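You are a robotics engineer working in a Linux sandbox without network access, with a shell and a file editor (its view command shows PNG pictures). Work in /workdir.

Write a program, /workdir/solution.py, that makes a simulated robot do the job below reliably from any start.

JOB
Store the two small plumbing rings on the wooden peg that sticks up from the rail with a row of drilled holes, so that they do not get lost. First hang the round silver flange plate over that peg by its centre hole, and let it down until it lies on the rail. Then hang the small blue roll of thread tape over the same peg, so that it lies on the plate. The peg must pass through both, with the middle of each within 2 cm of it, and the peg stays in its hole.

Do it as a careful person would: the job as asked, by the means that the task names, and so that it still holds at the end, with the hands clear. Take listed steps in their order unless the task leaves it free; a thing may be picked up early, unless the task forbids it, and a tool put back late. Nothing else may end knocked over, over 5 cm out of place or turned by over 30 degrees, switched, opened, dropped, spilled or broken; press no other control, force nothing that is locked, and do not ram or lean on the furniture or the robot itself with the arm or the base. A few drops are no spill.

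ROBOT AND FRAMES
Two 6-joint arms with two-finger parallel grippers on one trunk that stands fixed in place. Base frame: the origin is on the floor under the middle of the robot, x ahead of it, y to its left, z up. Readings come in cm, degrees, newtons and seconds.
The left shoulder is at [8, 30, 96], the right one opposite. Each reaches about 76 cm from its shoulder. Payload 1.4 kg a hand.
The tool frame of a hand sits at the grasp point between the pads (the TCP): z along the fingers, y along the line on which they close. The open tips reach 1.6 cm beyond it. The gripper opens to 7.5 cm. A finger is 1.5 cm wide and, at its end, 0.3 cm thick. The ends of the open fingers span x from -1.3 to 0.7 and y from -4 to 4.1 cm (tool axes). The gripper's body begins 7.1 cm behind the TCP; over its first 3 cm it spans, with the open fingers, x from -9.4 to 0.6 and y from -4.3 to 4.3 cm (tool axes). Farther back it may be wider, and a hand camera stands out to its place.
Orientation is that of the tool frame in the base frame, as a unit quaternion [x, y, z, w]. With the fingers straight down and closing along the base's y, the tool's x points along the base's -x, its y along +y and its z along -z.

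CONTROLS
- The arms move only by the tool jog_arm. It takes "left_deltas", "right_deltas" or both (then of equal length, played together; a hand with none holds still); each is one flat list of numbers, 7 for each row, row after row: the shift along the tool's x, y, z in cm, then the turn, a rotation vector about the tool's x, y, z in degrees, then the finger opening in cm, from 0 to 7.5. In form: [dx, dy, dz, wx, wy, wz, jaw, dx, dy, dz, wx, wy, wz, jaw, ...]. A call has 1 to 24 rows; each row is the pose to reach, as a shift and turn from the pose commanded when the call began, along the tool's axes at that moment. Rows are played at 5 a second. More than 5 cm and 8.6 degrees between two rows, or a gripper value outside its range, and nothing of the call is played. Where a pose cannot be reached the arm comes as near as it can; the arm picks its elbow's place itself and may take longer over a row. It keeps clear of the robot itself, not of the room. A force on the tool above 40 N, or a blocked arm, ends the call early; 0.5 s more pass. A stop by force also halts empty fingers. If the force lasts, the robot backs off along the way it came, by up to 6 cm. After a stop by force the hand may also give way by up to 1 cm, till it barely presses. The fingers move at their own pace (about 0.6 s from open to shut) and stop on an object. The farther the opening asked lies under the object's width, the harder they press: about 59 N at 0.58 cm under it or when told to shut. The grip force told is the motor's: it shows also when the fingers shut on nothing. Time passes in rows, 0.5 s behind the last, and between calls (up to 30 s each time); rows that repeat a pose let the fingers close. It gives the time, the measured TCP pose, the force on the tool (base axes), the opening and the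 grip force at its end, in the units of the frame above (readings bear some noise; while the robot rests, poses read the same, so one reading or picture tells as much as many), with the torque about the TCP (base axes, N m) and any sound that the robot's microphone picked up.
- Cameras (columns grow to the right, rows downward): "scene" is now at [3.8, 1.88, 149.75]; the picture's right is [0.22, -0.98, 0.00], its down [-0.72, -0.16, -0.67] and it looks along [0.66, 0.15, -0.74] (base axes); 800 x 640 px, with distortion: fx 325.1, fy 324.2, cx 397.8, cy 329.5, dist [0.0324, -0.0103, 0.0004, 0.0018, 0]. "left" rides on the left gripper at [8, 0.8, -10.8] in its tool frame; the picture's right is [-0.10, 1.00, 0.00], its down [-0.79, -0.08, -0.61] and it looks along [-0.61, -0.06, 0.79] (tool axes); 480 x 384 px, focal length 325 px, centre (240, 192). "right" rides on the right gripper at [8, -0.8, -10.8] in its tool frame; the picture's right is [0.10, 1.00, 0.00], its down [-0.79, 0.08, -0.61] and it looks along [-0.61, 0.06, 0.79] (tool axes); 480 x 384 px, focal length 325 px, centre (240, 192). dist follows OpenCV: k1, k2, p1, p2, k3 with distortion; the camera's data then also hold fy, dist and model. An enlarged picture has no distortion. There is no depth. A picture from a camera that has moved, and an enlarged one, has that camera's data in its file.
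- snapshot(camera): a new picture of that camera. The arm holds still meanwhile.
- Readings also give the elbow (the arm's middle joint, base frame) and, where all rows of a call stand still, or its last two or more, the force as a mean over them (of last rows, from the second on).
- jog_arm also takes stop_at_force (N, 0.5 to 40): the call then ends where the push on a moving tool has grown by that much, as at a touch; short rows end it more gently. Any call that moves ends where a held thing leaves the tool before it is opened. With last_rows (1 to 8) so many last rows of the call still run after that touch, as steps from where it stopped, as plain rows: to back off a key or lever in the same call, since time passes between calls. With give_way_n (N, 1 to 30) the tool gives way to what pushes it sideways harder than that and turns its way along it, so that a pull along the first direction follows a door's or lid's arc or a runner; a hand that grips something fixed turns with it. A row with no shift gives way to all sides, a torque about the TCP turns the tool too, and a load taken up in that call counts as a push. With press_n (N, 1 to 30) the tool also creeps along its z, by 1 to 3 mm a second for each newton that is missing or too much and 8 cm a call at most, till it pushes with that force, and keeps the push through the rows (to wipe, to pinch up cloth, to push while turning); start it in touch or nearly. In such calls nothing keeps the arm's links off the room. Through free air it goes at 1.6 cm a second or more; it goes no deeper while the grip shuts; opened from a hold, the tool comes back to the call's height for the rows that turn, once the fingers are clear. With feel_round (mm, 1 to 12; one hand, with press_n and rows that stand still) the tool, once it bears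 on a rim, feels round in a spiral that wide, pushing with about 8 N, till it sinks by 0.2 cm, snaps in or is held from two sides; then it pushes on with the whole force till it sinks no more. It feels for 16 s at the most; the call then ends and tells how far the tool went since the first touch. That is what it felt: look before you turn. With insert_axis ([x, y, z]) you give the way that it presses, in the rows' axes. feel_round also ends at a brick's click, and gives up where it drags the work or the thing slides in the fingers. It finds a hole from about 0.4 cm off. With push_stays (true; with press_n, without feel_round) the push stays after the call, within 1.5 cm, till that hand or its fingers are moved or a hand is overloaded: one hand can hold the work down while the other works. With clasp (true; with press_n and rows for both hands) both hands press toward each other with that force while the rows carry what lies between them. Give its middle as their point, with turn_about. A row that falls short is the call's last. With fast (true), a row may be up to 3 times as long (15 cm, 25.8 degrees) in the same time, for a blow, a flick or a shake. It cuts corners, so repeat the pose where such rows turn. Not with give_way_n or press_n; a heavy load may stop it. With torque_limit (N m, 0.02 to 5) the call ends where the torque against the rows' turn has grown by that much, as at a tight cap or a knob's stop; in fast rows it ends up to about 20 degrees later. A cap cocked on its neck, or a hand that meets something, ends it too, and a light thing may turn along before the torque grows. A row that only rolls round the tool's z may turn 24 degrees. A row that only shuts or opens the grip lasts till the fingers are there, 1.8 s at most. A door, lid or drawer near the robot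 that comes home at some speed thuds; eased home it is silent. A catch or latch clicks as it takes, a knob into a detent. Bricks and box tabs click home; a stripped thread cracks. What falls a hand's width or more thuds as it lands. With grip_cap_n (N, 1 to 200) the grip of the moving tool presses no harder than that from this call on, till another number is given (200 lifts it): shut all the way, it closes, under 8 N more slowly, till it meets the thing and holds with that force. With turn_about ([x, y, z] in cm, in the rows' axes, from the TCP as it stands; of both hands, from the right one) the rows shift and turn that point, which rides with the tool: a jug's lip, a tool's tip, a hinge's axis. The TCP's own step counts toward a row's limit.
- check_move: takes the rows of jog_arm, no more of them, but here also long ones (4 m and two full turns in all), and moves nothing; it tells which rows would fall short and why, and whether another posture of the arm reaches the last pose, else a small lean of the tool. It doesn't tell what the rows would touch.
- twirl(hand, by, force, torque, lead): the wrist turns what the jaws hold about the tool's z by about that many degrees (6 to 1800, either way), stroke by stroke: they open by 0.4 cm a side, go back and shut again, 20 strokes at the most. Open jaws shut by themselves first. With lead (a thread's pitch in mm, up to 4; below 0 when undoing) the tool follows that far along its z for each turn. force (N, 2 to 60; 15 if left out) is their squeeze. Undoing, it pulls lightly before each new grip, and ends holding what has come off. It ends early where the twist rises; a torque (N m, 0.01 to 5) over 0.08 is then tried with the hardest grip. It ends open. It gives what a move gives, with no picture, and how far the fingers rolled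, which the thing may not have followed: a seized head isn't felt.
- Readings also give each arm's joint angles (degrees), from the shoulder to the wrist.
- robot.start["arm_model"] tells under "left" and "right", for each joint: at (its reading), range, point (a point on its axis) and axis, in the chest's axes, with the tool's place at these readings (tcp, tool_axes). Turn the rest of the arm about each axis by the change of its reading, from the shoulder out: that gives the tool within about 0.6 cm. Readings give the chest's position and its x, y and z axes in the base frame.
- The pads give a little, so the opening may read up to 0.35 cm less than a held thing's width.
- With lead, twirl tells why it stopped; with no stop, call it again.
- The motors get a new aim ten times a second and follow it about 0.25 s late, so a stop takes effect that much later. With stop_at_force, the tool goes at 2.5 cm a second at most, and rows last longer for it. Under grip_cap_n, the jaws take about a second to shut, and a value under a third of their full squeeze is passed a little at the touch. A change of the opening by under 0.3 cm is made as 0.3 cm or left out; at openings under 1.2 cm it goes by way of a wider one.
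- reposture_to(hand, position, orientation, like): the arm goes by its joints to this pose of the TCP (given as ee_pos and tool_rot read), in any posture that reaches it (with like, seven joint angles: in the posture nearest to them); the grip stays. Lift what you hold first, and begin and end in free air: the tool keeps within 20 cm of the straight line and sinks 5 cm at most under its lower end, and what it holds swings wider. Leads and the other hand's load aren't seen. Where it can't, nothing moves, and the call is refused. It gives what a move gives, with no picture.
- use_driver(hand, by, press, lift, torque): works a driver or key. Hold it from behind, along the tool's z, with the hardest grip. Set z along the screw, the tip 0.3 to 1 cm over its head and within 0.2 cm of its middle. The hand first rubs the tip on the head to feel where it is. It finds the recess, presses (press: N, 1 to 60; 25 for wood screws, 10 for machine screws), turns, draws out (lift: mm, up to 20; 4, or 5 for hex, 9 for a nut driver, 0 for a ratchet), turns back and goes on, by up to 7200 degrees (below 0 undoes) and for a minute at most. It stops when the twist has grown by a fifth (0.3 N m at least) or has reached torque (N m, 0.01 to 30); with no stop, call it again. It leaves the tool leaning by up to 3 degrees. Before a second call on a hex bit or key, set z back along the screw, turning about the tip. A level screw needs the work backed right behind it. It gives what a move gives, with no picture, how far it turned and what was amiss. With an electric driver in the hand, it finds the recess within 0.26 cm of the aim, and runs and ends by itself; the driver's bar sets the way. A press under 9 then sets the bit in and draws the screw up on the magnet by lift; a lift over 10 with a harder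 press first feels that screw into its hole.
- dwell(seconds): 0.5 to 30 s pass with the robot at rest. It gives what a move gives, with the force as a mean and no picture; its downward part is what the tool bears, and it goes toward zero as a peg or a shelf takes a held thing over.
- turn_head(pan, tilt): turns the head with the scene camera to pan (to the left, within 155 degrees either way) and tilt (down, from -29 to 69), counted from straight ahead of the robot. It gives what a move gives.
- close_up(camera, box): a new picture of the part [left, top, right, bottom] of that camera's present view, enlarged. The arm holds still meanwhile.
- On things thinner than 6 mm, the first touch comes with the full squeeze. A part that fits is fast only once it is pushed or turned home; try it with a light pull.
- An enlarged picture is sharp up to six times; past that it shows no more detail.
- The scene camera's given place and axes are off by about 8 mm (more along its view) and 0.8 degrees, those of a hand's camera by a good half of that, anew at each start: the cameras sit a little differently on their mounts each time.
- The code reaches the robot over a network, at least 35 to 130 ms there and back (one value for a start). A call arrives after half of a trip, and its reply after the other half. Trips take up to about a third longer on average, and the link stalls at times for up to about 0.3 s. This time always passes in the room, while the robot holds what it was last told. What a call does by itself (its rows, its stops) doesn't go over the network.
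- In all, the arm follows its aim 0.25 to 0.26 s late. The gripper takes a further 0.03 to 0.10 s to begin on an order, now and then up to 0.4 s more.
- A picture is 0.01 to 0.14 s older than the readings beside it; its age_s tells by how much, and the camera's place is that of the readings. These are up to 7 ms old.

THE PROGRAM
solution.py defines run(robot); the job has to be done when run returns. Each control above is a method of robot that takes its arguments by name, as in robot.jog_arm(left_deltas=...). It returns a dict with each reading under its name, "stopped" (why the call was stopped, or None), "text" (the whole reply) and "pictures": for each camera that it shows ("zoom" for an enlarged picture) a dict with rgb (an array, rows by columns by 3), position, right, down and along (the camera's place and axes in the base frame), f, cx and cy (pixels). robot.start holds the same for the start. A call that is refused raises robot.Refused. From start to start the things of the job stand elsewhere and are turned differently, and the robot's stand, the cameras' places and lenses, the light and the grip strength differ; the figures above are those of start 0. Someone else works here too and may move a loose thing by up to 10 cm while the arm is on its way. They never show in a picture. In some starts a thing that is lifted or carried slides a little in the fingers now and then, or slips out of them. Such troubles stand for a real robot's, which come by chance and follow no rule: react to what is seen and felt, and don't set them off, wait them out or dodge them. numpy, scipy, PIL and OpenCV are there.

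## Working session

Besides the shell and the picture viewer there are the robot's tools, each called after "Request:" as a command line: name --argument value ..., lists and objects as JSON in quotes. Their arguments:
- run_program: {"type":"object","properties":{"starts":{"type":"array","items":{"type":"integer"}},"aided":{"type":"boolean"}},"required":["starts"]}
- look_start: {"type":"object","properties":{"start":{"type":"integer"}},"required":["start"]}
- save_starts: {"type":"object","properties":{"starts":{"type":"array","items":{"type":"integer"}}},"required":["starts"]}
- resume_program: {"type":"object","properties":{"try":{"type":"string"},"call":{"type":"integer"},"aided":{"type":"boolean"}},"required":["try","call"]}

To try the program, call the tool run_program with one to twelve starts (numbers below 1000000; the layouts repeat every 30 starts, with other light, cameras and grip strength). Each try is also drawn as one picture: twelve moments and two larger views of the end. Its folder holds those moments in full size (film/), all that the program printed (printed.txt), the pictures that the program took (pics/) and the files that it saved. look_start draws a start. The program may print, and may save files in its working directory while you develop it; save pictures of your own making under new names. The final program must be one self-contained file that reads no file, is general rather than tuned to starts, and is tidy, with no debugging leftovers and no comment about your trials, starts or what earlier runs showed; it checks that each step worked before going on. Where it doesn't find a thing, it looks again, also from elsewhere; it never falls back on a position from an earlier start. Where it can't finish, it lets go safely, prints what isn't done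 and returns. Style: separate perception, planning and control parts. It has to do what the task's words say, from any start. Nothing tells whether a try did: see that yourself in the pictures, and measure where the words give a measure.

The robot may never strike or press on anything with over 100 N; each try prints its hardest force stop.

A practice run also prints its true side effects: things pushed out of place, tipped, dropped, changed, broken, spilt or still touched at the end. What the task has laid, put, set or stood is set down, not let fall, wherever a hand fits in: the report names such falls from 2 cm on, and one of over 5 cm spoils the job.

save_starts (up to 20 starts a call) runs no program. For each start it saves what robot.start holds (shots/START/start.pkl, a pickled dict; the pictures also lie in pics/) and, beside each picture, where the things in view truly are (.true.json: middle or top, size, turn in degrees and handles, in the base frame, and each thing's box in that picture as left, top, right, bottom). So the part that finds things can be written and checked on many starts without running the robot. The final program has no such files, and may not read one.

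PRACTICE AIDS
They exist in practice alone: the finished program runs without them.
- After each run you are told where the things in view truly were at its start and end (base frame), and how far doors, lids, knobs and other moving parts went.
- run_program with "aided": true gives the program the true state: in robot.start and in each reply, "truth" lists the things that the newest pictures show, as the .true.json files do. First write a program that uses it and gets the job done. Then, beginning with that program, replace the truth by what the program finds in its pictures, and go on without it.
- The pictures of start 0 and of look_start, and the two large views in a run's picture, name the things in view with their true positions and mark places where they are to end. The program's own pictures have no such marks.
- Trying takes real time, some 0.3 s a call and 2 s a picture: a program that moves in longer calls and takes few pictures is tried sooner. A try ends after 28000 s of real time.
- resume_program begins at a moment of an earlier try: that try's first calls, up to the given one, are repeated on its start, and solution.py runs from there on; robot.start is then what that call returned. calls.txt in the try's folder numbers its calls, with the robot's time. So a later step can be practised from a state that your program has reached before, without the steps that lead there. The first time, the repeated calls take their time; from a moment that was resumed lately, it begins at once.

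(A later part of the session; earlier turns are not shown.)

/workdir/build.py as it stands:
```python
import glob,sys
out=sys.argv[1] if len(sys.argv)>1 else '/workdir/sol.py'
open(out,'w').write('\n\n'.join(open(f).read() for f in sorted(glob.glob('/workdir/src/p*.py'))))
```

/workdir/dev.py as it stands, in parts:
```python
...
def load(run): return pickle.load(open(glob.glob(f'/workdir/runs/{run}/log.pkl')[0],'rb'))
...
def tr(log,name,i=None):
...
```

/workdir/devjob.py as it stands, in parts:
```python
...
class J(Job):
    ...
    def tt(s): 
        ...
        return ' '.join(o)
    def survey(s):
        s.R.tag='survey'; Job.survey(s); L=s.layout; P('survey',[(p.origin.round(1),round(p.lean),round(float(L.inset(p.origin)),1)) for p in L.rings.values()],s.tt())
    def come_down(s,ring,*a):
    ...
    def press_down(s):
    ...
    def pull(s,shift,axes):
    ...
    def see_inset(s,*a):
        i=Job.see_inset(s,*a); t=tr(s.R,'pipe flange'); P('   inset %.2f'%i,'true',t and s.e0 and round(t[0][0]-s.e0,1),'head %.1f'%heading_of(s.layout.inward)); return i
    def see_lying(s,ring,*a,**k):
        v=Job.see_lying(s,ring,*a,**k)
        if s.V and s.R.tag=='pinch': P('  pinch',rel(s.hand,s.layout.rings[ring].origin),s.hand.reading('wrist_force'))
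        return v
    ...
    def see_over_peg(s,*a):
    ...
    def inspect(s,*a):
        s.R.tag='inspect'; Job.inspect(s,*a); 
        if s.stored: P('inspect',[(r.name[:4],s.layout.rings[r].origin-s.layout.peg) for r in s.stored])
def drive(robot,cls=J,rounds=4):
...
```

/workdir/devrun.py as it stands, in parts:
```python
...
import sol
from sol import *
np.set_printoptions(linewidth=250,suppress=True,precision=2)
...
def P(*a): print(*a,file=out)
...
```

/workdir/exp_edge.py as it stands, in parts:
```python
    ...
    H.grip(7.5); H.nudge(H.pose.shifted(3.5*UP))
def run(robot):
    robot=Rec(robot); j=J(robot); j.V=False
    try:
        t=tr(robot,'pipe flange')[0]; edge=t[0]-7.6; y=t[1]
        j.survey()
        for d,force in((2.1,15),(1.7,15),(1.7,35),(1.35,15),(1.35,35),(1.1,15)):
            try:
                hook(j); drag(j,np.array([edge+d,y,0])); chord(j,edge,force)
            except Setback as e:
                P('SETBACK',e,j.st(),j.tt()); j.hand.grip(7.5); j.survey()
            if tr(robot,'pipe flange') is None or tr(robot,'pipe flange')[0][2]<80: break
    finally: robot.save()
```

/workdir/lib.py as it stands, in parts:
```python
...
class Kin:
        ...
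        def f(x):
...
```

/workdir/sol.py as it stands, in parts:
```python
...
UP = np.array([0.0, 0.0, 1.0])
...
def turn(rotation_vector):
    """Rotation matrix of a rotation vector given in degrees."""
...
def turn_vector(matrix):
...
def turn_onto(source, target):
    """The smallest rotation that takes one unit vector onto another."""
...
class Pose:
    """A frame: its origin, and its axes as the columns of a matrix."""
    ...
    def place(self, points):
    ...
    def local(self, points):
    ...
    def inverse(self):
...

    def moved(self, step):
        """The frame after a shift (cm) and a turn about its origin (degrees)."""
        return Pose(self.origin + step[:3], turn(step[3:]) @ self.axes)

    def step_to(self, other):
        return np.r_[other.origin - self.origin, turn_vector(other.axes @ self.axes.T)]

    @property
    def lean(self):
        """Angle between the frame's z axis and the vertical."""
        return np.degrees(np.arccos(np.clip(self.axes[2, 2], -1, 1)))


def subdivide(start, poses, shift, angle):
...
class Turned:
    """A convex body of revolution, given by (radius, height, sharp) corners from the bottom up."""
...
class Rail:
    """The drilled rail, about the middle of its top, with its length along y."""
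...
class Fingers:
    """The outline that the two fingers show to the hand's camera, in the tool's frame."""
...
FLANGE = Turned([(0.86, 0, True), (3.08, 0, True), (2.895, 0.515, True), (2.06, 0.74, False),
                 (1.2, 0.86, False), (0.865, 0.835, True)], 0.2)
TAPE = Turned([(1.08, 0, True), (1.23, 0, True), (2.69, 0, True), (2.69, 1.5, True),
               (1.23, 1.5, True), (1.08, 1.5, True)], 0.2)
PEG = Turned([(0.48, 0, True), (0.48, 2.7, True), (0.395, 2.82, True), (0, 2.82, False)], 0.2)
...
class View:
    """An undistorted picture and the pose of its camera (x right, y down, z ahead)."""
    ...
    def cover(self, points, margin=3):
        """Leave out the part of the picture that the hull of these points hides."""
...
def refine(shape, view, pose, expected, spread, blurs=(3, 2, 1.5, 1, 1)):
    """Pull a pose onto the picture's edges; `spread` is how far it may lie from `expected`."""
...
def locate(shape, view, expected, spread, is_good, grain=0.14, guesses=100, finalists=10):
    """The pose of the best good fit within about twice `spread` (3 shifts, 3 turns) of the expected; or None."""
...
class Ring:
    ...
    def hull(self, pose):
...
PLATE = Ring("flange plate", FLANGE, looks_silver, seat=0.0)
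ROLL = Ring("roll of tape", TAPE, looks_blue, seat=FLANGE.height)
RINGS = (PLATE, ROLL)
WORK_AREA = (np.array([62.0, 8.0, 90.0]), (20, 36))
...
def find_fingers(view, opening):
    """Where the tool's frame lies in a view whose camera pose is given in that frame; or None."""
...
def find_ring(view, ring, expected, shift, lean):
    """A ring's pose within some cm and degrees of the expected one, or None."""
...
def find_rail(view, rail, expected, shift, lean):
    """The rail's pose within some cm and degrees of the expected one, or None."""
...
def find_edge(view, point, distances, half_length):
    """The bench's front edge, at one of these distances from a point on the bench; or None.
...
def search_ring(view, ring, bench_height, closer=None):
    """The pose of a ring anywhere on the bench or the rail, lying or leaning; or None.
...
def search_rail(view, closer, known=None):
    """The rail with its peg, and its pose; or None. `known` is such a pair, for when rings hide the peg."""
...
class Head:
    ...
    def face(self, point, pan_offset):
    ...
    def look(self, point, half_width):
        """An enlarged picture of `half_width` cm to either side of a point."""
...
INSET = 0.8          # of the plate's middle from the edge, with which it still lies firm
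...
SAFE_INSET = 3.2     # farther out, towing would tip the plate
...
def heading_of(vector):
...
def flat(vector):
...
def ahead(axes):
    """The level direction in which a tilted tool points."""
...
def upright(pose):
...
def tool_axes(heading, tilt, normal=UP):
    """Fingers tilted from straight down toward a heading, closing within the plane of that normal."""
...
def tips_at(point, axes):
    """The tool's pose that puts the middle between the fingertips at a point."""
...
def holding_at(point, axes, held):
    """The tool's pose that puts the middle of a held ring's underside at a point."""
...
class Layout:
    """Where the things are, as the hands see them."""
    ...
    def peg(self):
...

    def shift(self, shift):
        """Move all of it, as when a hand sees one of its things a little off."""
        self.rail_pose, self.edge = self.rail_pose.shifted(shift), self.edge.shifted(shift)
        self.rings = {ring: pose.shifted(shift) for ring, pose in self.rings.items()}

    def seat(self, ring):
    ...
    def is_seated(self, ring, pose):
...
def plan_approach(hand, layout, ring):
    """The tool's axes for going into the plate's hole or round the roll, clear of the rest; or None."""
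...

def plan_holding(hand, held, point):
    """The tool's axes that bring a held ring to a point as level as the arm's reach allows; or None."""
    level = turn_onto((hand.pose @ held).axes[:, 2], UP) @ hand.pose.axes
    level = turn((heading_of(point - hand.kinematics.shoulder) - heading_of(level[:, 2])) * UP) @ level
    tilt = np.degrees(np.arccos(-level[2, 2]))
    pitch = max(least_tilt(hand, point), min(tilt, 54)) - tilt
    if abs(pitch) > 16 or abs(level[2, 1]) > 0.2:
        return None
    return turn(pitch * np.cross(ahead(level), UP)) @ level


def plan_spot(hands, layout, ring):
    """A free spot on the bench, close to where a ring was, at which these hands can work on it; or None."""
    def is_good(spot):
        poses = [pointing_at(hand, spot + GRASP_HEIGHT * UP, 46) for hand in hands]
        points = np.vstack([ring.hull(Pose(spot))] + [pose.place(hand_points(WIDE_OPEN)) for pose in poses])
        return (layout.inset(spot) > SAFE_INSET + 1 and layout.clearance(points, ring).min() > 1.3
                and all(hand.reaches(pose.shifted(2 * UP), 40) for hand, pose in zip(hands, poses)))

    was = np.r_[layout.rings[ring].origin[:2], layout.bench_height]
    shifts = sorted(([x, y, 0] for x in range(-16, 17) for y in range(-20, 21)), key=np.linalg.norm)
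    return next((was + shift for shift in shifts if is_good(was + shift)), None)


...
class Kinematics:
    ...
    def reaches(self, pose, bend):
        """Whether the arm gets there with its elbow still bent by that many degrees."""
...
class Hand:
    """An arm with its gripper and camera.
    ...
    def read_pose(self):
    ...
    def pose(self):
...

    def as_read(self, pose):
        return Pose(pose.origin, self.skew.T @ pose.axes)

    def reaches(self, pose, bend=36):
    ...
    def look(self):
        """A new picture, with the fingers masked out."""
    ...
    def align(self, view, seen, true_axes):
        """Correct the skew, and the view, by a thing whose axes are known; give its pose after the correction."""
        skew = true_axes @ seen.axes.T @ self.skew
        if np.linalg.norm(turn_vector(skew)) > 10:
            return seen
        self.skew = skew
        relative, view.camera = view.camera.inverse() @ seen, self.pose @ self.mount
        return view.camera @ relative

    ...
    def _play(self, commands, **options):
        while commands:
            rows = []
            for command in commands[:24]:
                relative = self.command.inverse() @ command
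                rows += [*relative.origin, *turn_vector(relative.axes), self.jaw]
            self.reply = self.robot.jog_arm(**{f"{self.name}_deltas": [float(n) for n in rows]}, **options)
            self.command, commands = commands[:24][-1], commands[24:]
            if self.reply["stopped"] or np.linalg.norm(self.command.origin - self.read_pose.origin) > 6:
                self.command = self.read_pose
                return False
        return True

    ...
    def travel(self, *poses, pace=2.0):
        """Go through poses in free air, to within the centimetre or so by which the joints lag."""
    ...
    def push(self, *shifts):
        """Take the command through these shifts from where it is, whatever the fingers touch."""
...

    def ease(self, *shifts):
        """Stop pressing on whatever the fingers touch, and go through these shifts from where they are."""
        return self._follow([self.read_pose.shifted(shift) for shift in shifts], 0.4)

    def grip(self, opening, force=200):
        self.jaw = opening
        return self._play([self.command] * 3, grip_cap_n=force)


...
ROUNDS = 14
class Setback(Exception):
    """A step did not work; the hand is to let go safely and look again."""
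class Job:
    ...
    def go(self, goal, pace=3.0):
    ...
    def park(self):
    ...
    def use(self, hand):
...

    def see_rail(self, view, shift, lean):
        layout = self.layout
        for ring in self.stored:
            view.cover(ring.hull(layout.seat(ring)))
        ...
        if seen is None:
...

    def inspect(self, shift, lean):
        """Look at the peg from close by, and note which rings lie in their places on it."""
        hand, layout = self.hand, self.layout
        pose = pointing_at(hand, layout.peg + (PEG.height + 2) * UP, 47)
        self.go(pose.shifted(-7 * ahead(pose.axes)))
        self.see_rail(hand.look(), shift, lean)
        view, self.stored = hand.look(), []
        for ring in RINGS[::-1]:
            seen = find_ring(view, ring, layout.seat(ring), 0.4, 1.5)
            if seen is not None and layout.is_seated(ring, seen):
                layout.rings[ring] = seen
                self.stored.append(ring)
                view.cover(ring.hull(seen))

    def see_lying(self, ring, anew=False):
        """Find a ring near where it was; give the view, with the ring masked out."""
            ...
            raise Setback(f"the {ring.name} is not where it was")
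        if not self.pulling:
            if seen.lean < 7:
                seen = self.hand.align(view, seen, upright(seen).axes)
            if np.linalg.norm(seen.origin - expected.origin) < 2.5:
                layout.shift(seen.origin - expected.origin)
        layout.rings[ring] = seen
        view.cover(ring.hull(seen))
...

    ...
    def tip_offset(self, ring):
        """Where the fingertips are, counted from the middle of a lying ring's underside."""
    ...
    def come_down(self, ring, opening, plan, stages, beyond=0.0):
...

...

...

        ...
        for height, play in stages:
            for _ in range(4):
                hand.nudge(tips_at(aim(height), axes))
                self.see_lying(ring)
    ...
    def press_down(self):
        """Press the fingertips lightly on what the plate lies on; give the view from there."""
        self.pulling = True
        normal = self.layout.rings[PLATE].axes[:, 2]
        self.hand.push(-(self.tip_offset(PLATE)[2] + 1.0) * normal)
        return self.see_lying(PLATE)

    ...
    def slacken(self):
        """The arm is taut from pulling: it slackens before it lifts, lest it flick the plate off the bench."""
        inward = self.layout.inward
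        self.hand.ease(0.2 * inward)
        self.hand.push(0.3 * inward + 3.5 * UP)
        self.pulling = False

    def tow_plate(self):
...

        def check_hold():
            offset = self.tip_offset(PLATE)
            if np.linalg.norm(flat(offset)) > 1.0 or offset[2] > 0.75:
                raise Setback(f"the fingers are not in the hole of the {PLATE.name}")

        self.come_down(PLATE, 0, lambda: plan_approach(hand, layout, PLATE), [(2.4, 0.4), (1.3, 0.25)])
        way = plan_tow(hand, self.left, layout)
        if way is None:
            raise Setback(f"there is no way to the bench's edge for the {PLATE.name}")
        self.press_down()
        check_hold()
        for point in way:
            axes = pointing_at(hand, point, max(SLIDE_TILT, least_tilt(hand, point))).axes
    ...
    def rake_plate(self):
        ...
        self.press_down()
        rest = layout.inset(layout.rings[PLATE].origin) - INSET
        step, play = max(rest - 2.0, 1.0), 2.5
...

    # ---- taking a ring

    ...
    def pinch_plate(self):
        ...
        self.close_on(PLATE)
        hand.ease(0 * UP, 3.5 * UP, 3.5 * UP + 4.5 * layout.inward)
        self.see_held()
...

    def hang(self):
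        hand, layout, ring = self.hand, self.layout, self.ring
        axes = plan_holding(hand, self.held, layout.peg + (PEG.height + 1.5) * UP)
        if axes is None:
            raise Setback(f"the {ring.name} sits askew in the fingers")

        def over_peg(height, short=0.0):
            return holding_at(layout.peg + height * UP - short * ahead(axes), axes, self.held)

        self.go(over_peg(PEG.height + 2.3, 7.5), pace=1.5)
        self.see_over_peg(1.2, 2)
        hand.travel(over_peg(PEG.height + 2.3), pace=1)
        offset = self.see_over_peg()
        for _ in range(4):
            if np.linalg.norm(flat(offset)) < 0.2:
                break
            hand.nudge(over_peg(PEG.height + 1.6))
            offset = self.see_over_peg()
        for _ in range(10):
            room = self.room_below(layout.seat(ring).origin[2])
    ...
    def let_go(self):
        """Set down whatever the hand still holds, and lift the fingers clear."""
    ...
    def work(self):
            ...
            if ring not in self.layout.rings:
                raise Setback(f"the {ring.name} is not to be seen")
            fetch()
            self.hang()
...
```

View /workdir/pics/m.png

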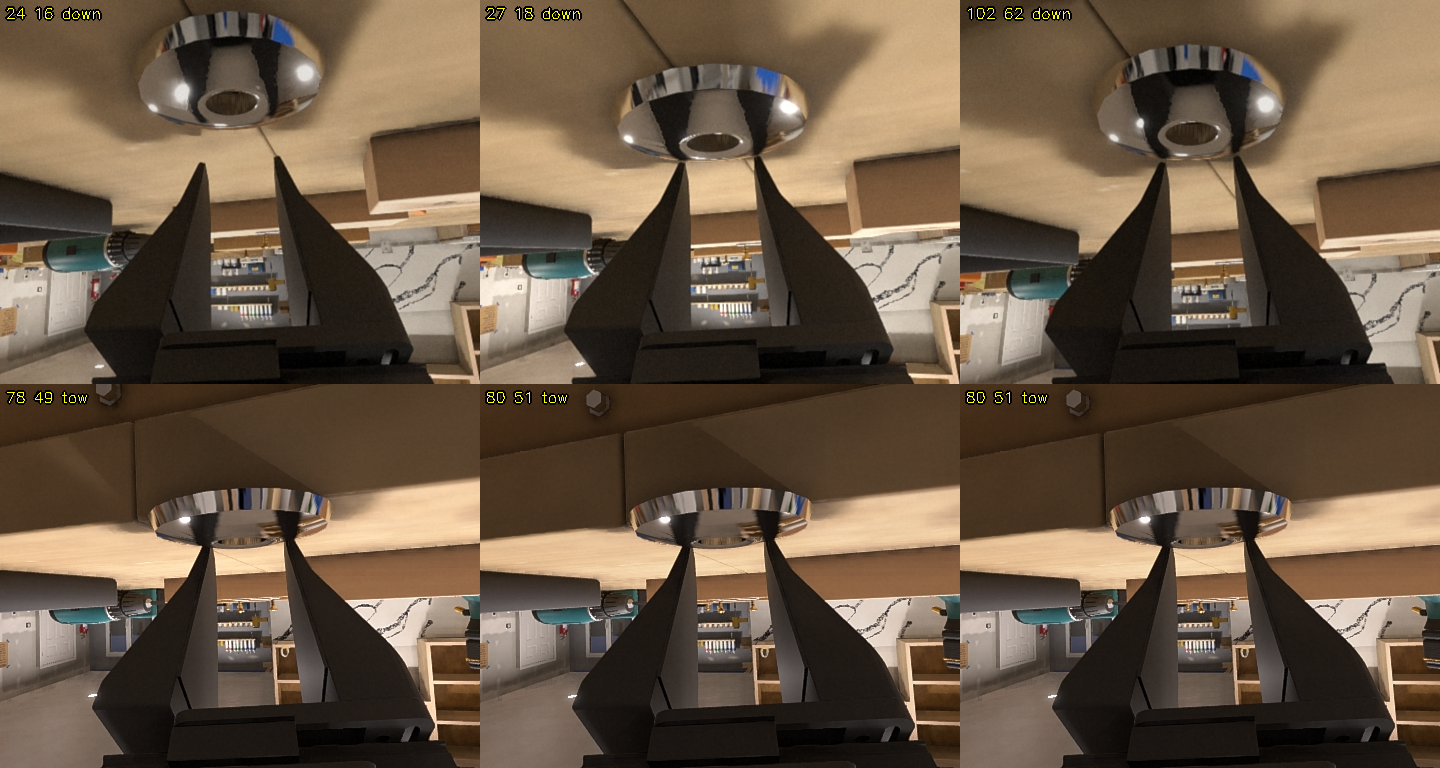

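```bash
cd /workdir
cat > ed.py <<'EOF'
def sub(p,a,b,new):
    p=F[p]; s=open(p).read(); i=s.index(a); j=s.index(b,i) if b else len(s); open(p,'w').write(s[:i]+new+s[j:])
def rep(p,a,b):
    p=F[p]; s=open(p).read(); assert s.count(a)==1,(s.count(a),a); open(p,'w').write(s.replace(a,b))
import glob
F={int(f.split('/')[-1][1]):f for f in glob.glob('/workdir/src/p*.py')}; F['dev']='/workdir/devjob.py'
EOF
python - <<'EOF'
from ed import *
sub(5,'def plan_holding','def plan_spot','''def plan_holding(hand, held, point):
    """The tool's axes that bring a held ring to a point as level as the arm's reach allows; or None."""
    level = turn_onto((hand.pose @ held).axes[:, 2], UP) @ hand.pose.axes
    level = turn((heading_of(point - hand.kinematics.shoulder) - heading_of(level[:, 2])) * UP) @ level
    tilt = np.degrees(np.arccos(-level[2, 2]))
    for pitch in np.arange(min(54 - tilt, 0), 19, 2):
        axes = turn(pitch * np.cross(ahead(level), UP)) @ level
        if pitch > -16 and abs(level[2, 1]) < 0.2 and hand.reaches(holding_at(point, axes, held), 38):
            return axes
    return None


''')
sub(7,'    def survey','    def see_rail','''    def overlook(self):
        """The layout as the scene camera shows it, or None."""
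        view = self.head.look(WORK_AREA[0], 45)
        found = search_rail(view, self.head.look, self.layout and (self.layout.rail, self.layout.rail_pose))
        edge = found and find_edge(view, found[1].origin - Rail.HEIGHT * UP, np.arange(4, 30, 0.1), 25)
        if edge is None:
            return None
        layout = Layout(found[0], upright(found[1]), edge)
        for ring in RINGS:
            layout.note(ring, search_ring(view, ring, layout.bench_height, self.head.look))
        return layout

    def survey(self):
        """Find the things with the scene camera, turning the head if need be, and check them with the hand's."""
        self.park()
        self.use(self.left)
        layout = self.overlook()
        for pan in (-20, 20):
            if layout and all(ring in layout.rings or ring in self.stored for ring in RINGS):
                break
            self.head.face(WORK_AREA[0], pan)
            layout = self.overlook() or layout
        if layout is None:
            raise Setback("the rail with the peg is not to be seen")
        self.layout = layout
        self.inspect(1.5, 2.5)

    def search_by_hand(self, ring):
        """Look for a ring with the hand's camera, from several places over the bench's edge."""
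        layout = self.layout
        for side in (-8, -24, 8):
            point = layout.peg + side * layout.edge.axes[:, 1] - (layout.inset(layout.peg) + 3) * layout.inward
            self.go(tips_at(point + 12 * UP, tool_axes(heading_of(layout.inward), 15)))
            layout.note(ring, search_ring(self.hand.look(), ring, layout.bench_height))
            if ring in layout.rings:
                return
        raise Setback(f"the {ring.name} is not to be seen")

''')
sub(7,'        view, self.stored = hand.look(), []','    def see_lying','''        view, self.stored = hand.look(), []
        for count, ring in reversed(list(enumerate(RINGS, 1))):
            seen = find_ring(view, ring, layout.seat(ring), 0.4, 1.5)
            if seen is not None and layout.is_seated(ring, seen):
                self.stored = list(RINGS[:count])
                layout.rings.update({ring: layout.seat(ring) for ring in self.stored})
                return

''')
rep(7,'''        """Look at the peg from close by, and note which rings lie in their places on it."""''','''        """Look at the peg from close by, and note which rings lie on it; the roll's height tells of the plate."""''')
sub(7,'        if not self.pulling:\n            if seen.lean','        layout.rings[ring] = seen\n        view.cover','''        if seen.lean < 7:
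            seen = self.hand.align(view, seen, upright(seen).axes)
        if not self.pulling and np.linalg.norm(seen.origin - expected.origin) < 2.5:
            layout.shift(seen.origin - expected.origin)
''')
rep(7,"self.tip_offset(PLATE)[2] + 1.0) * normal)\n        return self.see_lying(PLATE)","self.tip_offset(PLATE)[2] + 0.7) * normal)\n        self.see_lying(PLATE)")
rep(7,'on what the plate lies on; give the view from there."""','on what the plate lies on."""')
sub(7,'        hand, layout = self.hand, self.layout\n\n        def check_hold','        way = plan_tow','''        hand, layout = self.hand, self.layout
        self.come_down(PLATE, 0, lambda: plan_approach(hand, layout, PLATE), [(2.4, 0.4), (1.3, 0.25)], -0.25)
''')
rep(7,"        self.press_down()\n        check_hold()\n","        self.press_down()\n")
rep(7,"                check_hold()\n","""                offset = self.tip_offset(PLATE)
                if np.linalg.norm(flat(offset)) > 1.0 or offset[2] > 0.8:
                    raise Setback(f"the fingers are not in the hole of the {PLATE.name}")
""")
sub(7,'        rest = layout.inset(layout.rings[PLATE].origin) - INSET','    # ---- taking a ring','''        inset, play = layout.inset(layout.rings[PLATE].origin), 2.0
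        for _ in range(14):
            slack = max(np.linalg.norm(flat(self.tip_offset(PLATE))) - 3.0, 0)
            step = slack + max(inset - SAFE_INSET + 0.6, min(inset - INSET - 0.05, 0.6))
            view = self.pull(-step / (ahead(axes) @ layout.inward) * ahead(axes), hand.pose.axes)
            if np.linalg.norm(flat(self.tip_offset(PLATE))) < 2.2:
                raise Setback(f"the fingers have slid over the {PLATE.name}")
            inset = layout.inset(layout.rings[PLATE].origin)
            if inset < SAFE_INSET + 0.5:
                inset, play = self.see_inset(view, play), 0.8
                if inset < INSET + 0.2:
                    break
        self.slacken()

''')
sub(7,'    def hang','        for _ in range(4):\n            if np.linalg.norm(flat(offset)) < 0.2','''    def hang(self):
        hand, layout, ring = self.hand, self.layout, self.ring

        def planned():
            axes = plan_holding(hand, self.held, layout.peg + (PEG.height + 1.5) * UP)
            if axes is None:
                raise Setback(f"the {ring.name} sits askew in the fingers")
            return axes

        def over_peg(height, short=0.0):
            return holding_at(layout.peg + height * UP - short * ahead(axes), axes, self.held)

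        axes = planned()
        self.go(over_peg(PEG.height + 2.3, 7.5), pace=1.5)
        self.see_over_peg(1.2, 2)
        axes = planned()
        hand.travel(over_peg(PEG.height + 2.3), pace=1)
        offset = self.see_over_peg()
''')
rep(7,'''                raise Setback(f"the {ring.name} is not to be seen")
            fetch()''','''                self.search_by_hand(ring)
            fetch()''')
rep(5,'''    def shift(self, shift):''','''    def note(self, ring, pose):
        """Enter a ring that was found from afar, where a small lean cannot be told."""
        if pose is not None:
            self.rings[ring] = pose if pose.lean > 10 else Pose(pose.origin)

    def shift(self, shift):''')
s=open(F[7]).read()+'''

def run(robot):
    job = Job(robot)
    for _ in range(ROUNDS):
        try:
            job.work()
            break
        except (Setback, robot.Refused) as trouble:
            print(f"Setback: {trouble}.")
            job.let_go()
    job.park()
    for ring in RINGS:
        print(f"Done: the {ring.name} lies on the peg." if ring in job.stored
              else f"Not done: the {ring.name} is not on the peg.")
'''
open(F[7],'w').write(s)
rep('dev',"if s.stored: P('inspect',[(r.name[:4],s.layout.rings[r].origin-s.layout.peg) for r in s.stored])","if s.stored: P('inspect',len(s.stored),s.tt())")
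EOF
sed -i 's/^from sol import \*/from sol import *\ndel run/' devrun.py; python build.py; python -c "import devjob"
```

```text
(no output)
```

Request:
run_program --starts '[34,39,31]' --aided true

```text
start 34: the program ran to its end; ended at 139 s after 98 calls; force stops 0; side effects: none; picture: runs/030_start34/film.png
truly, at the start (base frame, cm): pipe flange middle [55.0, 0.0, 90.5], turned 0.0 degrees; fitter's bench top top [93.0, 0.0, 90.0], turned 90.0 degrees; thread tape middle [50.7, 11.8, 90.7], turned 128.0 degrees; sanding disc middle [55.5, 27.0, 90.1], turned 0.0 degrees; shelf pin middle [55.0, -25.0, 90.8], turned 178.0 degrees; cabinet knob middle [57.3, -37.0, 91.7], turned 65.0 degrees; hardware tray middle [61.0, -30.0, 91.5], turned 90.0 degrees; wood glue bottle middle [58.0, 42.0, 98.4], turned 60.0 degrees; shelf pin middle [59.3, -17.4, 90.8], turned -163.0 degrees; cabinet knob middle [61.8, -37.4, 91.7], turned 93.0 degrees; cup hinge middle [62.4, -30.4, 91.1], turned -171.0 degrees; cup hinge middle [62.5, -22.3, 91.1], turned -177.0 degrees; shelf pin middle [63.3, -17.5, 90.8], turned -171.0 degrees; cabinet knob middle [65.8, -37.3, 91.7], turned 95.0 degrees; joining peg middle [65.0, 18.5, 93.7], turned 0.0 degrees; dowelled rail middle [65.0, 16.0, 91.7], turned 90.0 degrees
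truly, at the end (base frame, cm): pipe flange middle [65.1, 18.4, 93.8], turned -15.0 degrees; fitter's bench top top [93.0, 0.0, 90.0], turned 90.0 degrees; thread tape middle [65.0, 18.6, 95.0], turned 139.0 degrees; shelf pin middle [55.0, -25.0, 90.8], turned 178.0 degrees; sanding disc middle [55.5, 27.0, 90.1], turned 0.0 degrees; cabinet knob middle [57.3, -37.0, 91.7], turned 65.0 degrees; hardware tray middle [61.0, -30.0, 91.5], turned 90.0 degrees; shelf pin middle [59.3, -17.4, 90.8], turned -163.0 degrees; cabinet knob middle [61.8, -37.4, 91.7], turned 93.0 degrees; cup hinge middle [62.4, -30.4, 91.1], turned -171.0 degrees; cup hinge middle [62.5, -22.3, 91.1], turned -177.0 degrees; joining peg middle [65.0, 18.5, 93.7], turned 0.0 degrees; shelf pin middle [63.3, -17.5, 90.8], turned -171.0 degrees; dowelled rail middle [65.0, 15.9, 91.7], turned 90.0 degrees; cabinet knob middle [65.8, -37.3, 91.7], turned 95.0 degrees; shelf pin middle [66.7, -17.4, 90.8], turned -165.0 degrees
truly, parts that move: hinge stile screw slides from 0 (shut) to 14 (open) mm: 0 at the start, 0 to 0 on the way, 0 at the end

start 39: the program ran to its end; ended at 140 s after 94 calls; force stops 0; side effects: none; picture: runs/030_start39/film.png
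truly, at the start (base frame, cm): pipe flange middle [55.0, -5.0, 90.5], turned 0.0 degrees; fitter's bench top top [93.0, -5.0, 90.0], turned 90.0 degrees; thread tape middle [51.2, 5.9, 90.7], turned -130.0 degrees; shelf pin middle [55.0, -30.0, 90.8], turned 178.0 degrees; sanding disc middle [55.5, 22.0, 90.1], turned 0.0 degrees; wood glue bottle middle [58.0, 37.0, 98.4], turned 60.0 degrees; shelf pin middle [59.3, -22.4, 90.8], turned -163.0 degrees; hardware tray middle [61.0, -35.0, 91.5], turned 90.0 degrees; cup hinge middle [62.5, -27.3, 91.1], turned -177.0 degrees; cup hinge middle [62.4, -35.4, 91.1], turned -171.0 degrees; cabinet knob middle [56.7, -46.8, 91.7], turned 70.0 degrees; shelf pin middle [63.3, -22.5, 90.8], turned -171.0 degrees; sanding disc middle [58.0, 51.0, 90.1], turned 0.0 degrees; shelf pin middle [66.7, -22.4, 90.8], turned -165.0 degrees; joining peg middle [65.0, 13.5, 93.7], turned 0.0 degrees; dowelled rail middle [65.0, 11.0, 91.7], turned 90.0 degrees
truly, at the end (base frame, cm): pipe flange middle [48.0, -2.3, 90.5], turned 18.0 degrees; fitter's bench top top [93.0, -5.0, 90.0], turned 90.0 degrees; thread tape middle [51.2, 5.9, 90.7], turned -130.0 degrees; shelf pin middle [55.0, -30.0, 90.8], turned 178.0 degrees; wood glue bottle middle [58.0, 37.0, 98.4], turned 60.0 degrees; sanding disc middle [55.5, 22.0, 90.1], turned 0.0 degrees; shelf pin middle [59.3, -22.4, 90.8], turned -163.0 degrees; hardware tray middle [61.0, -35.0, 91.5], turned 90.0 degrees; cup hinge middle [62.5, -27.3, 91.1], turned -177.0 degrees; cup hinge middle [62.4, -35.4, 91.1], turned -171.0 degrees; cabinet knob middle [56.7, -46.8, 91.7], turned 70.0 degrees; shelf pin middle [63.3, -22.5, 90.8], turned -171.0 degrees; sanding disc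 middle [58.0, 51.0, 90.1], turned 0.0 degrees; shelf pin middle [66.7, -22.4, 90.8], turned -165.0 degrees; joining peg middle [65.0, 13.5, 93.7], turned 0.0 degrees; dowelled rail middle [65.0, 11.0, 91.7], turned 90.0 degrees
truly, parts that move: hinge stile screw slides from 0 (shut) to 14 (open) mm: 0 at the start, 0 to 0 on the way, 0 at the end

start 31: the program crashed; ended at 147 s after 99 calls; force stops 0; side effects: none; picture: runs/030_start31/film.png
truly, at the start (base frame, cm): pipe flange middle [60.0, 5.0, 90.5], turned 0.0 degrees; fitter's bench top top [98.0, 5.0, 90.0], turned 90.0 degrees; thread tape middle [57.2, 12.4, 90.7], turned -89.0 degrees; sanding disc middle [60.5, 32.0, 90.1], turned 0.0 degrees; shelf pin middle [60.0, -20.0, 90.8], turned 178.0 degrees; cabinet knob middle [62.3, -32.0, 91.7], turned 65.0 degrees; hardware tray middle [66.0, -25.0, 91.5], turned 90.0 degrees; cabinet knob middle [66.8, -32.4, 91.7], turned 93.0 degrees; cup hinge middle [67.4, -25.4, 91.1], turned -171.0 degrees; shelf pin middle [64.3, -12.4, 90.8], turned -163.0 degrees; wood glue bottle middle [63.0, 47.0, 98.4], turned 60.0 degrees; cup hinge middle [67.5, -17.3, 91.1], turned -177.0 degrees; cabinet knob middle [70.8, -32.3, 91.7], turned 95.0 degrees; joining peg middle [70.0, 23.5, 93.7], turned 0.0 degrees; dowelled rail middle [70.0, 21.0, 91.7], turned 90.0 degrees; cabinet knob middle [71.2, -36.8, 91.7], turned 110.0 degrees
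truly, at the end (base frame, cm): pipe flange middle [72.1, 23.7, 93.9], turned 6.0 degrees; fitter's bench top top [98.0, 5.0, 90.0], turned 90.0 degrees; thread tape middle [57.2, 12.4, 90.7], turned -89.0 degrees; sanding disc middle [60.5, 32.0, 90.1], turned 0.0 degrees; shelf pin middle [60.0, -20.0, 90.8], turned 178.0 degrees; cabinet knob middle [62.3, -32.0, 91.7], turned 65.0 degrees; hardware tray middle [66.0, -25.0, 91.5], turned 90.0 degrees; cabinet knob middle [66.8, -32.4, 91.7], turned 93.0 degrees; cup hinge middle [67.4, -25.4, 91.1], turned -171.0 degrees; shelf pin middle [64.3, -12.4, 90.8], turned -163.0 degrees; joining peg middle [72.2, 23.8, 93.7], turned 14.0 degrees; cup hinge middle [67.5, -17.3, 91.1], turned -177.0 degrees; cabinet knob middle [70.8, -32.3, 91.7], turned 95.0 degrees; cabinet knob middle [71.2, -36.8, 91.7], turned 110.0 degrees; dowelled rail middle [72.9, 21.3, 91.7], turned 104.0 degrees; shelf pin middle [68.3, -12.5, 90.8], turned -171.0 degrees
truly, parts that move: hinge stile screw slides from 0 (shut) to 14 (open) mm: 0 at the start, 0 to 0 on the way, 0 at the end
/workdir/devrun.py:18: RuntimeWarning: invalid value encountered in arccos
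  R=H.pose.axes; return np.degrees([np.arccos(-R[2,2]),np.arcsin(R[2,1])])
Traceback (most recent call last):
  File "solution.py", line 3, in run
    def run(robot): drive(robot)
                    ~~~~~^^^^^^^
  File "/workdir/devjob.py", line 47, in drive
    try: j.work(); break
         ~~~~~~^^
  File "/workdir/sol.py", line 1381, in work
    self.survey()
    ~~~~~~~~~~~^^
  File "/workdir/devjob.py", line 12, in survey
    s.R.tag='survey'; Job.survey(s); L=s.layout; P('survey',[(p.origin.round(1),round(p.lean),round(float(L.inset(p.origin)),1)) for p in L.rings.values()],s.tt())
                      ~~~~~~~~~~^^^
  File "/workdir/sol.py", line 1044, in survey
    self.inspect(1.5, 2.5)
    ~~~~~~~~~~~~^^^^^^^^^^
  File "/workdir/devjob.py", line 40, in inspect
    s.R.tag='inspect'; Job.inspect(s,*a);
                       ~~~~~~~~~~~^^^^^^
  File "/workdir/sol.py", line 1071, in inspect
    self.go(pose.shifted(-7 * ahead(pose.axes)))
    ~~~~~~~^^^^^^^^^^^^^^^^^^^^^^^^^^^^^^^^^^^^^
  File "/workdir/sol.py", line 1002, in go
    self.hand.travel(*way, pace=pace)
    ~~~~~~~~~~~~~~~~^^^^^^^^^^^^^^^^^
  File "/workdir/sol.py", line 957, in travel
    return self._follow([self.as_read(pose) for pose in poses], pace)
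           ~~~~~~~~~~~~^^^^^^^^^^^^^^^^^^^^^^^^^^^^^^^^^^^^^^^^^^^^^^
  File "/workdir/sol.py", line 953, in _follow
    return self._play(rows + 2 * rows[-1:])
           ~~~~~~~~~~^^^^^^^^^^^^^^^^^^^^^^
  File "/workdir/sol.py", line 943, in _play
    self.reply = self.robot.jog_arm(**{f"{self.name}_deltas": [float(n) for n in rows]}, **options)
                 ~~~~~~~~~~~~~~~~~~^^^^^^^^^^^^^^^^^^^^^^^^^^^^^^^^^^^^^^^^^^^^^^^^^^^^^^^^^^^^^^^^
  File "/workdir/lib.py", line 79, in g
    r=f(**kw); s.log.append((n,dict(kw,tag=s.tag),s._strip(r))); return r
Refused: row 3 steps farther than a row can; nothing moved
```

```bash
cd /workdir; for d in runs/030*; do echo $d; cat $d/dbg.txt | cut -c1-170; done
```

```text
runs/030_start31
survey [(array([60.3,  5. , 89.1]), 0, 8.0), (array([57.3, 12.4, 89.5]), 0, 4.8)] [60.0, 5.0, 90.5] [57.2, 12.4, 90.7]
 down flan 5 [-0.26  0.01  0.36] l t30 tr[37.  0.] op0.06 0.1N el45
 press [-0.18  0.01  0.28] [4.6, -2.1, 3.4]
  pull [-4.96  0.1 ] [-0.32  0.    0.39] [6.6, -2.1, 2.7] ([56.3, 5.0, 90.5], 0)
  pull [-1.08  0.17] [-0.36 -0.01  0.41] [0.5, -0.1, 0.9] ([55.4, 5.1, 90.5], 0)
 down flan 2 [ 3.72 -0.04  1.68] l t49 tr[36. -0.] op2.98 0.1N el36
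 press [ 3.76 -0.08  0.23] [4.9, -3.3, 5.8]
  pull [-1.49  0.29] [ 3.8  -0.09  0.26] [8.2, -2.7, 2.9] ([55.4, 5.1, 90.5], 0)
   inset 3.01 true 3.0 head 0.0
  pull [-1.41  0.27] [ 2.99 -0.11  0.25] [6.9, -2.5, 3.0] ([55.4, 5.1, 90.5], 0)
   inset 3.03 true 3.0 head -0.5
  pull [-0.6   0.12] [2.75 0.12 0.25] [6.0, -2.3, 2.3] ([54.8, 5.0, 90.5], 0)
   inset 2.45 true 2.4 head -0.5
  pull [-0.6   0.12] [2.75 0.13 0.24] [7.1, -2.2, 3.1] ([54.1, 5.1, 90.5], 0)
   inset 1.81 true 1.7 head 0.0
  pull [-0.6   0.12] [2.77 0.12 0.24] [6.2, -1.8, 2.1] ([53.6, 5.2, 90.5], 0)
   inset 1.27 true 1.2 head 0.0
  pull [-0.42  0.08] [2.78 0.12 0.23] [6.5, -1.7, 2.3] ([53.2, 5.3, 90.5], 0)
   inset 0.70 true 0.8 head 0.5
   inset 0.58 true 0.6 head 0.5
  pinch [-2.68 -0.61  1.96] [-0.2, -1.1, 2.3]
  pinch [-2.62 -0.11  1.22] [-2.0, 1.1, 1.3]
  pinch [-2.81  0.32 -0.44] [0.0, 0.1, 1.2]
  pinch [-1.26  0.25 -0.81] [-7.6, 3.7, 0.4]
pinched [-1.26 -0.01 -0.85] l t92 tr[41.  1.] op6.02 17.8N el61 [57.4, 5.3, 94.2] [57.2, 12.4, 90.7]
  both [-7.66  0.9   4.88] true [-7.7   0.9   4.77] 9 lean 0 l t96 tr[49.  2.] op6.02 17.3N el78
  both [-0.02 -0.1   5.17] true [-0.2  -0.1   5.17] 10 lean 0 l t100 tr[50.  1.] op6.02 17.1N el43
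  both [ 0.19 -0.12  4.29] true [-0.1  -0.1   4.27] 9 lean 0 l t102 tr[49.  1.] op6.02 17.8N el42
  both [-0.03 -0.06  1.74] true [-0.2   0.    1.87] 8 lean 0 l t105 tr[48.  1.] op6.02 17.1N el47
  both [-0.02  0.    1.2 ] true [-0.1   0.    1.27] 11 lean 0 l t107 tr[51.  2.] op6.02 17.6N el55
inspect 1 [70.0, 23.5, 93.9] [57.2, 12.4, 90.7]
 down roll 6 [ 1.14 -0.79  4.9 ] l t135 tr[nan -3.] op6.91 0.1N el39
SETBACK the roll of tape is not where it was l t135 tr[nan -3.] op6.91 0.1N el39 [71.8, 23.7, 93.9] [57.2, 12.4, 90.7]
runs/030_start34
survey [(array([55.2,  0. , 90. ]), 0, 7.7), (array([50.6, 11.8, 90.5]), 0, 3.0)] [55.0, 0.0, 90.5] [50.7, 11.8, 90.7]
 down flan 3 [3.83 0.02 1.73] l t25 tr[40. -0.] op3.01 0.1N el39
 press [3.71 0.07 0.28] [4.0, -4.1, 6.9]
  pull [-5.77  1.07] [2.79 0.16 0.26] [5.8, -3.4, 2.8] ([52.4, 0.7, 90.5], 0)
  pull [-2.16  0.4 ] [2.76 0.16 0.26] [5.7, -2.9, 2.2] ([50.3, 1.1, 90.5], 0)
   inset 2.94 true 2.9 head 1.5
  pull [-0.6   0.11] [2.76 0.16 0.26] [6.6, -2.9, 1.9] ([49.8, 1.2, 90.5], 0)
   inset 2.43 true 2.4 head 2.0
  pull [-0.6   0.11] [2.76 0.16 0.26] [6.0, -2.6, 3.4] ([49.2, 1.3, 90.5], 0)
   inset 1.82 true 1.8 head 2.0
  pull [-0.6   0.11] [2.78 0.14 0.26] [6.0, -4.0, 3.1] ([48.6, 1.4, 90.5], 0)
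   inset 1.15 true 1.2 head 2.0
  pull [-0.3   0.06] [2.78 0.15 0.25] [6.1, -3.4, 1.7] ([48.3, 1.4, 90.5], 0)
   inset 0.91 true 0.9 head 2.5
   inset 0.83 true 0.8 head 2.5
  pinch [-3.13 -0.38  1.69] [0.5, -2.3, 1.5]
  pinch [-2.92 -0.05  0.05] [-0.1, -0.5, 2.3]
  pinch [-2.95 -0.01 -0.57] [-0.3, -0.9, 1.4]
  pinch [-1.43  0.13 -1.07] [-6.2, 3.5, 0.7]
pinched [-1.44  0.06 -1.14] l t68 tr[42.  1.] op5.92 16.4N el74 [52.6, 1.6, 94.2]1 [50.7, 11.8, 90.7]
  both [-6.93  1.31  4.49] true [-7.1   1.5   4.47] 2 lean 3 l t73 tr[39.  0.] op5.92 16.6N el78
  both [0.03 0.23 5.32] true [-0.3   0.4   5.37] 1 lean 1 l t77 tr[42.  1.] op5.92 16.0N el50
  both [0.07 0.23 4.97] true [-0.2   0.4   5.07] 1 lean 1 l t79 tr[41.  1.] op5.92 16.5N el51
  both [-0.06  0.12  3.88] true [-0.4   0.3   3.97] 0 lean 1 l t81 tr[41.  1.] op5.92 16.3N el52
  both [-0.01 -0.11  2.13] true [-0.3   0.    2.17] 0 lean 1 l t83 tr[40.  1.] op5.92 16.3N el56
  both [ 0.41 -0.18  1.36] true [ 0.   -0.1   1.47] 2 lean 1 l t86 tr[42.  1.] op5.92 15.9N el60
inspect 1 [65.1, 18.4, 93.9] [50.7, 11.8, 90.7]
 down roll 6 [ 0.04 -0.1   0.78] l t109 tr[44. -0.] op6.91 0.0N el105
  both [-7.15  0.78  4.98] true [-7.3   0.9   4.85] 0 lean 0 l t119 tr[44. -0.] op5.31 16.0N el77
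  both [-0.15 -0.19  5.36] true [-0.3  -0.2   5.35] 0 lean 0 l t123 tr[45. -0.] op5.31 16.5N el41
  both [-0.12  0.03  4.53] true [-0.2   0.    4.45] 0 lean 0 l t125 tr[44. -0.] op5.31 16.4N el42
  both [0.03 0.09 2.69] true [-0.1   0.1   2.65] 1 lean 0 l t127 tr[43. -0.] op5.31 15.8N el45
  both [0.05 0.13 0.94] true [0.   0.1  0.95] 1 lean 0 l t129 tr[43. -0.] op5.31 16.4N el52
inspect 2 [65.1, 18.4, 93.8] [65.0, 18.6, 95.0]1
END l t139 tr[24. -0.] op6.91 0.0N el94 [65.1, 18.4, 93.8] [65.0, 18.6, 95.0]1
runs/030_start39
survey [(array([54.9, -5.4, 90.3]), 0, 7.7), (array([50.9,  5.5, 90.6]), 0, 3.7)] [55.0, -5.0, 90.5] [51.2, 5.9, 90.7]
 down flan 1 [1.41 0.02 2.95] l t19 tr[42.  1.] op3.09 0.0N el46
SETBACK the flange plate is not where it was l t19 tr[42.  1.] op3.09 0.0N el46 [58.6, 2.7, 90.5] [51.2, 5.9, 90.7]
survey [(array([58.7,  2.3, 90.3]), 0, 11.5), (array([50.9,  5.5, 90.6]), 0, 3.7)] [58.6, 2.7, 90.5] [51.2, 5.9, 90.7]
 down flan 4 [-0.41 -0.08  0.89] l t51 tr[35. -0.] op0.0 0.1N el47
 press [-0.26 -0.08  0.26] [4.8, -2.6, 5.9]
  pull [-8.66 -4.82] [-0.18 -0.13  0.3 ] [6.7, -2.4, 3.2] ([51.9, -2.1, 90.5], 0)
  pull [-1.38 -0.14] [-0.27 -0.17  0.33] [3.8, -2.2, 1.1] ([50.9, -2.5, 90.5], 0)
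 down flan 2 [ 3.56 -0.02  2.08] l t72 tr[36.  0.] op3.0 0.1N el40
 press [ 3.45 -0.07  0.3 ] [4.4, -3.6, 5.8]
  pull [-1.52  0.27] [ 3.51 -0.09  0.26] [7.5, -5.0, 4.7] ([50.6, -2.5, 90.5], 0)
   inset 3.23 true 3.2 head 0.0
  pull [-1.13  0.2 ] [ 3.35 -0.09  0.26] [7.3, -3.3, 2.5] ([50.6, -2.5, 90.5], 0)
   inset 3.22 true 3.2 head 0.0
  pull [-0.97  0.17] [2.79 0.02 0.24] [6.6, -3.7, 2.0] ([50.0, -2.6, 90.5], 0)
   inset 2.71 true 2.6 head 0.5
  pull [-0.6   0.11] [2.74 0.07 0.24] [6.7, -4.0, 0.9] ([49.1, -2.5, 90.5], 0)
   inset 1.81 true 1.7 head 0.0
  pull [-0.6   0.11] [2.76 0.08 0.25] [6.1, -3.1, 2.6] ([48.6, -2.4, 90.5], 0)
   inset 1.27 true 1.2 head 0.0
  pull [-0.42  0.07] [2.75 0.09 0.25] [5.5, -2.6, 2.9] ([48.4, -2.4, 90.5], 0)
   inset 1.01 true 1.0 head -0.5
  pull [-0.16  0.03] [2.74 0.1  0.26] [6.9, -3.7, 2.6] ([48.2, -2.3, 90.5], 0)
   inset 0.86 true 0.8 head -0.5
   inset 0.66 true 0.6 head 1.0
  pinch [-2.74 -0.36  2.19] [0.1, 0.6, 1.7]
  pinch [-3.02  0.02  0.52] [-3.8, 3.4, -1.1]
  pinch [-2.74 -0.08 -0.01] [-0.2, 0.0, 2.0]
  pinch [-3.1   0.02 -0.57] [-0.3, -0.7, 1.9]
  pinch [-3.58  0.43 -0.64] [-8.3, 4.8, 0.4]
SETBACK the flange plate is not where it was l t110 tr[36.  4.] op7.47 0.7N el75 [48.0, -2.3, 90.5] [51.2, 5.9, 90.7]
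SETBACK the rail is not where it was l t122 tr[45. -1.] op7.47 0.1N el56 [48.0, -2.3, 90.5] [51.2, 5.9, 90.7]
SETBACK the rail is not where it was l t135 tr[46. -1.] op7.47 0.1N el55 [48.0, -2.3, 90.5] [51.2, 5.9, 90.7]
END l t140 tr[23.  1.] op7.47 0.1N el96 [48.0, -2.3, 90.5] [51.2, 5.9, 90.7]
```

```bash
cd /workdir
python - <<'EOF'
from ed import *
rep(6,'''        skew = true_axes @ seen.axes.T @ self.skew
        if np.linalg.norm(turn_vector(skew)) > 10:
            return seen
        self.skew = skew
''','''        sag = turn_vector(true_axes @ seen.axes.T @ self.skew)
        if np.linalg.norm(sag) > 10:
            return seen
        self.skew = turn(sag)
''')
sub(6,'    def ease','    def grip','')
rep(6,'''    def as_read(self''','''    @property
    def lag(self):
        """How far the tool lies from its command; shifting the command by this takes the strain off the arm."""
        return self.read_pose.origin - self.command.origin

    def as_read(self''')
rep(6,"np.linalg.norm(self.command.origin - self.read_pose.origin) > 6","np.linalg.norm(self.lag) > 6")
rep(7,'''        inward = self.layout.inward
        self.hand.ease(0.2 * inward)
        self.hand.push(0.3 * inward + 3.5 * UP)
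''','''        lag, inward = self.hand.lag, self.layout.inward
        self.hand.push(flat(lag) + 0.6 * inward, lag + 0.8 * inward + 3.5 * UP)
''')
rep(7,"hand.ease(0 * UP, 3.5 * UP, 3.5 * UP + 4.5 * layout.inward)","hand.push(hand.lag, hand.lag + 3.5 * UP, hand.lag + 3.5 * UP + 4.5 * layout.inward)")
EOF
python build.py
cat > t27.py <<'EOF'
from dev import *
import sys,sol
from sol import *
np.set_printoptions(precision=2,suppress=True,linewidth=200)
out=[]
for run in sys.argv[1:]:
    log=load(run); start=log[0][2]
    class R: pass
    r=R(); r.start=start; H=Hand(r,'left'); mount=None; rail=Rail(2.5); k=0
    for i,(n,kw,rep) in enumerate(log):
        if 'left_opening' in rep: H.reply=rep; op=rep['left_opening']
        if n=='snapshot' and kw['camera']=='left':
            p=rep['pictures']['left']
            if mount is None: mount=find_fingers(View(p,H.mount),op).inverse()@H.mount; continue
            if kw['tag']!='hang': continue
            ring=PLATE if op>5.5 else ROLL
            T=tr(log,{PLATE:'pipe flange',ROLL:'thread tape'}[ring],i); G=tr(log,'joining peg',i)
            true=np.array(T['centre'])-G['centre']+[0,0,.3-ring.shape.height/2]
            if not(2.9<true[2]<5.6) or true[0]<-2: continue
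            v=View(p,H.pose@mount)
            for o in Fingers(op).outlines: v.cover(H.pose.place(o),1)
            g=tips_at(np.array([-1.4,0,-1.2]),tool_axes(0,43)).inverse() if ring is PLATE else tips_at(np.array([0,0,.5]),tool_axes(0,46)).inverse()
            h=locate(ring.shape,v,H.pose@g,[.4,.4,.4,2.5,2.5,.1],lambda f:f.is_sound)
            if h is None: continue
            free=v.free.copy(); v.cover(ring.hull(h))
            rp=find_rail(v,rail,Pose(h.origin-true-rail.peg_foot),1.0,3)
            if rp is None: continue
            out.append(dict(run=run,i=i,ring=ring.name,p=p,cam=v.camera,free0=free,free=v.free,h=h,rp=rp,true=true))
pickle.dump(out,open('/tmp/hang.pkl','wb')); print(len(out))
EOF
python t27.py 028_start0 029_start45 030_start34 030_start31
cat > t28.py <<'EOF'
import pickle,sol,collections
from sol import *
np.set_printoptions(precision=2,suppress=True,linewidth=200)
D=pickle.load(open('/tmp/hang.pkl','rb'))
for d in D: d['v']=View(d['p'],d['cam'])
F0=[(*c,s) for c,s in zip(FLANGE.corners,FLANGE.sharp)]
def ev(name,H=3.33,W=2.5,fs=1):
    Rail.HEIGHT=H; Rail.HALF_WIDTH=W; rail=Rail(2.5); fl=Turned([(r*fs,z,s) for r,z,s in F0],.2); res=collections.defaultdict(list); S=[]
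    for d in D:
        v=d['v']; v.free=d['free0']; f=refine(fl if 'fl' in d['ring'] else TAPE,v,d['h'],d['h'],[.3,.3,.3,2,2,.1],(1.5,1,1,1))
        v.free=d['free']; g=refine(rail,v,d['rp'],d['rp'],[.5]*3+[2]*3,(1.5,1,1,1))
        res[d['run'][-2:]+d['ring'][0]].append(g.pose.local(f.pose.origin)-rail.peg_foot-d['true']); S.append((f.support,g.support))
    print(name,np.mean(S,axis=0).round(3),*[f"{k}{np.median(v,axis=0)[:2]}" for k,v in res.items()])
ev('base'); ev('H3.38',H=3.38); ev('H3.28',H=3.28); ev('W2.42',W=2.42); ev('W2.58',W=2.58); ev('fs.99',fs=.99)
EOF
python t28.py
```

```text
27
base [0.73 0.72] t0f[ 0.17 -0.06] t0r[ 0.01 -0.03] 45f[ 0.46 -0.13] 45r[ 0.18 -0.06] 34f[ 0.25 -0.17] 34r[0.11 0.02] 31f[ 0.23 -0.03]
H3.38 [0.73 0.72] t0f[ 0.15 -0.06] t0r[ 0.01 -0.03] 45f[ 0.45 -0.12] 45r[ 0.18 -0.06] 34f[ 0.26 -0.18] 34r[0.11 0.02] 31f[ 0.27 -0.04]
H3.28 [0.73 0.72] t0f[ 0.14 -0.06] t0r[ 0.01 -0.03] 45f[ 0.47 -0.13] 45r[ 0.18 -0.06] 34f[ 0.25 -0.18] 34r[0.11 0.02] 31f[ 0.25 -0.04]
W2.42 [0.73 0.72] t0f[ 0.24 -0.07] t0r[ 0.09 -0.03] 45f[ 0.52 -0.14] 45r[ 0.23 -0.06] 34f[ 0.35 -0.19] 34r[0.2  0.01] 31f[ 0.33 -0.05]
W2.58 [0.73 0.71] t0f[ 0.07 -0.05] t0r[-0.07 -0.03] 45f[ 0.4  -0.12] 45r[ 0.14 -0.05] 34f[ 0.18 -0.17] 34r[0.03 0.02] 31f[ 0.21 -0.04]
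fs.99 [0.73 0.72] t0f[ 0.08 -0.06] t0r[ 0.01 -0.03] 45f[ 0.35 -0.09] 45r[ 0.18 -0.06] 34f[ 0.23 -0.15] 34r[0.11 0.02] 31f[ 0.15 -0.01]
```

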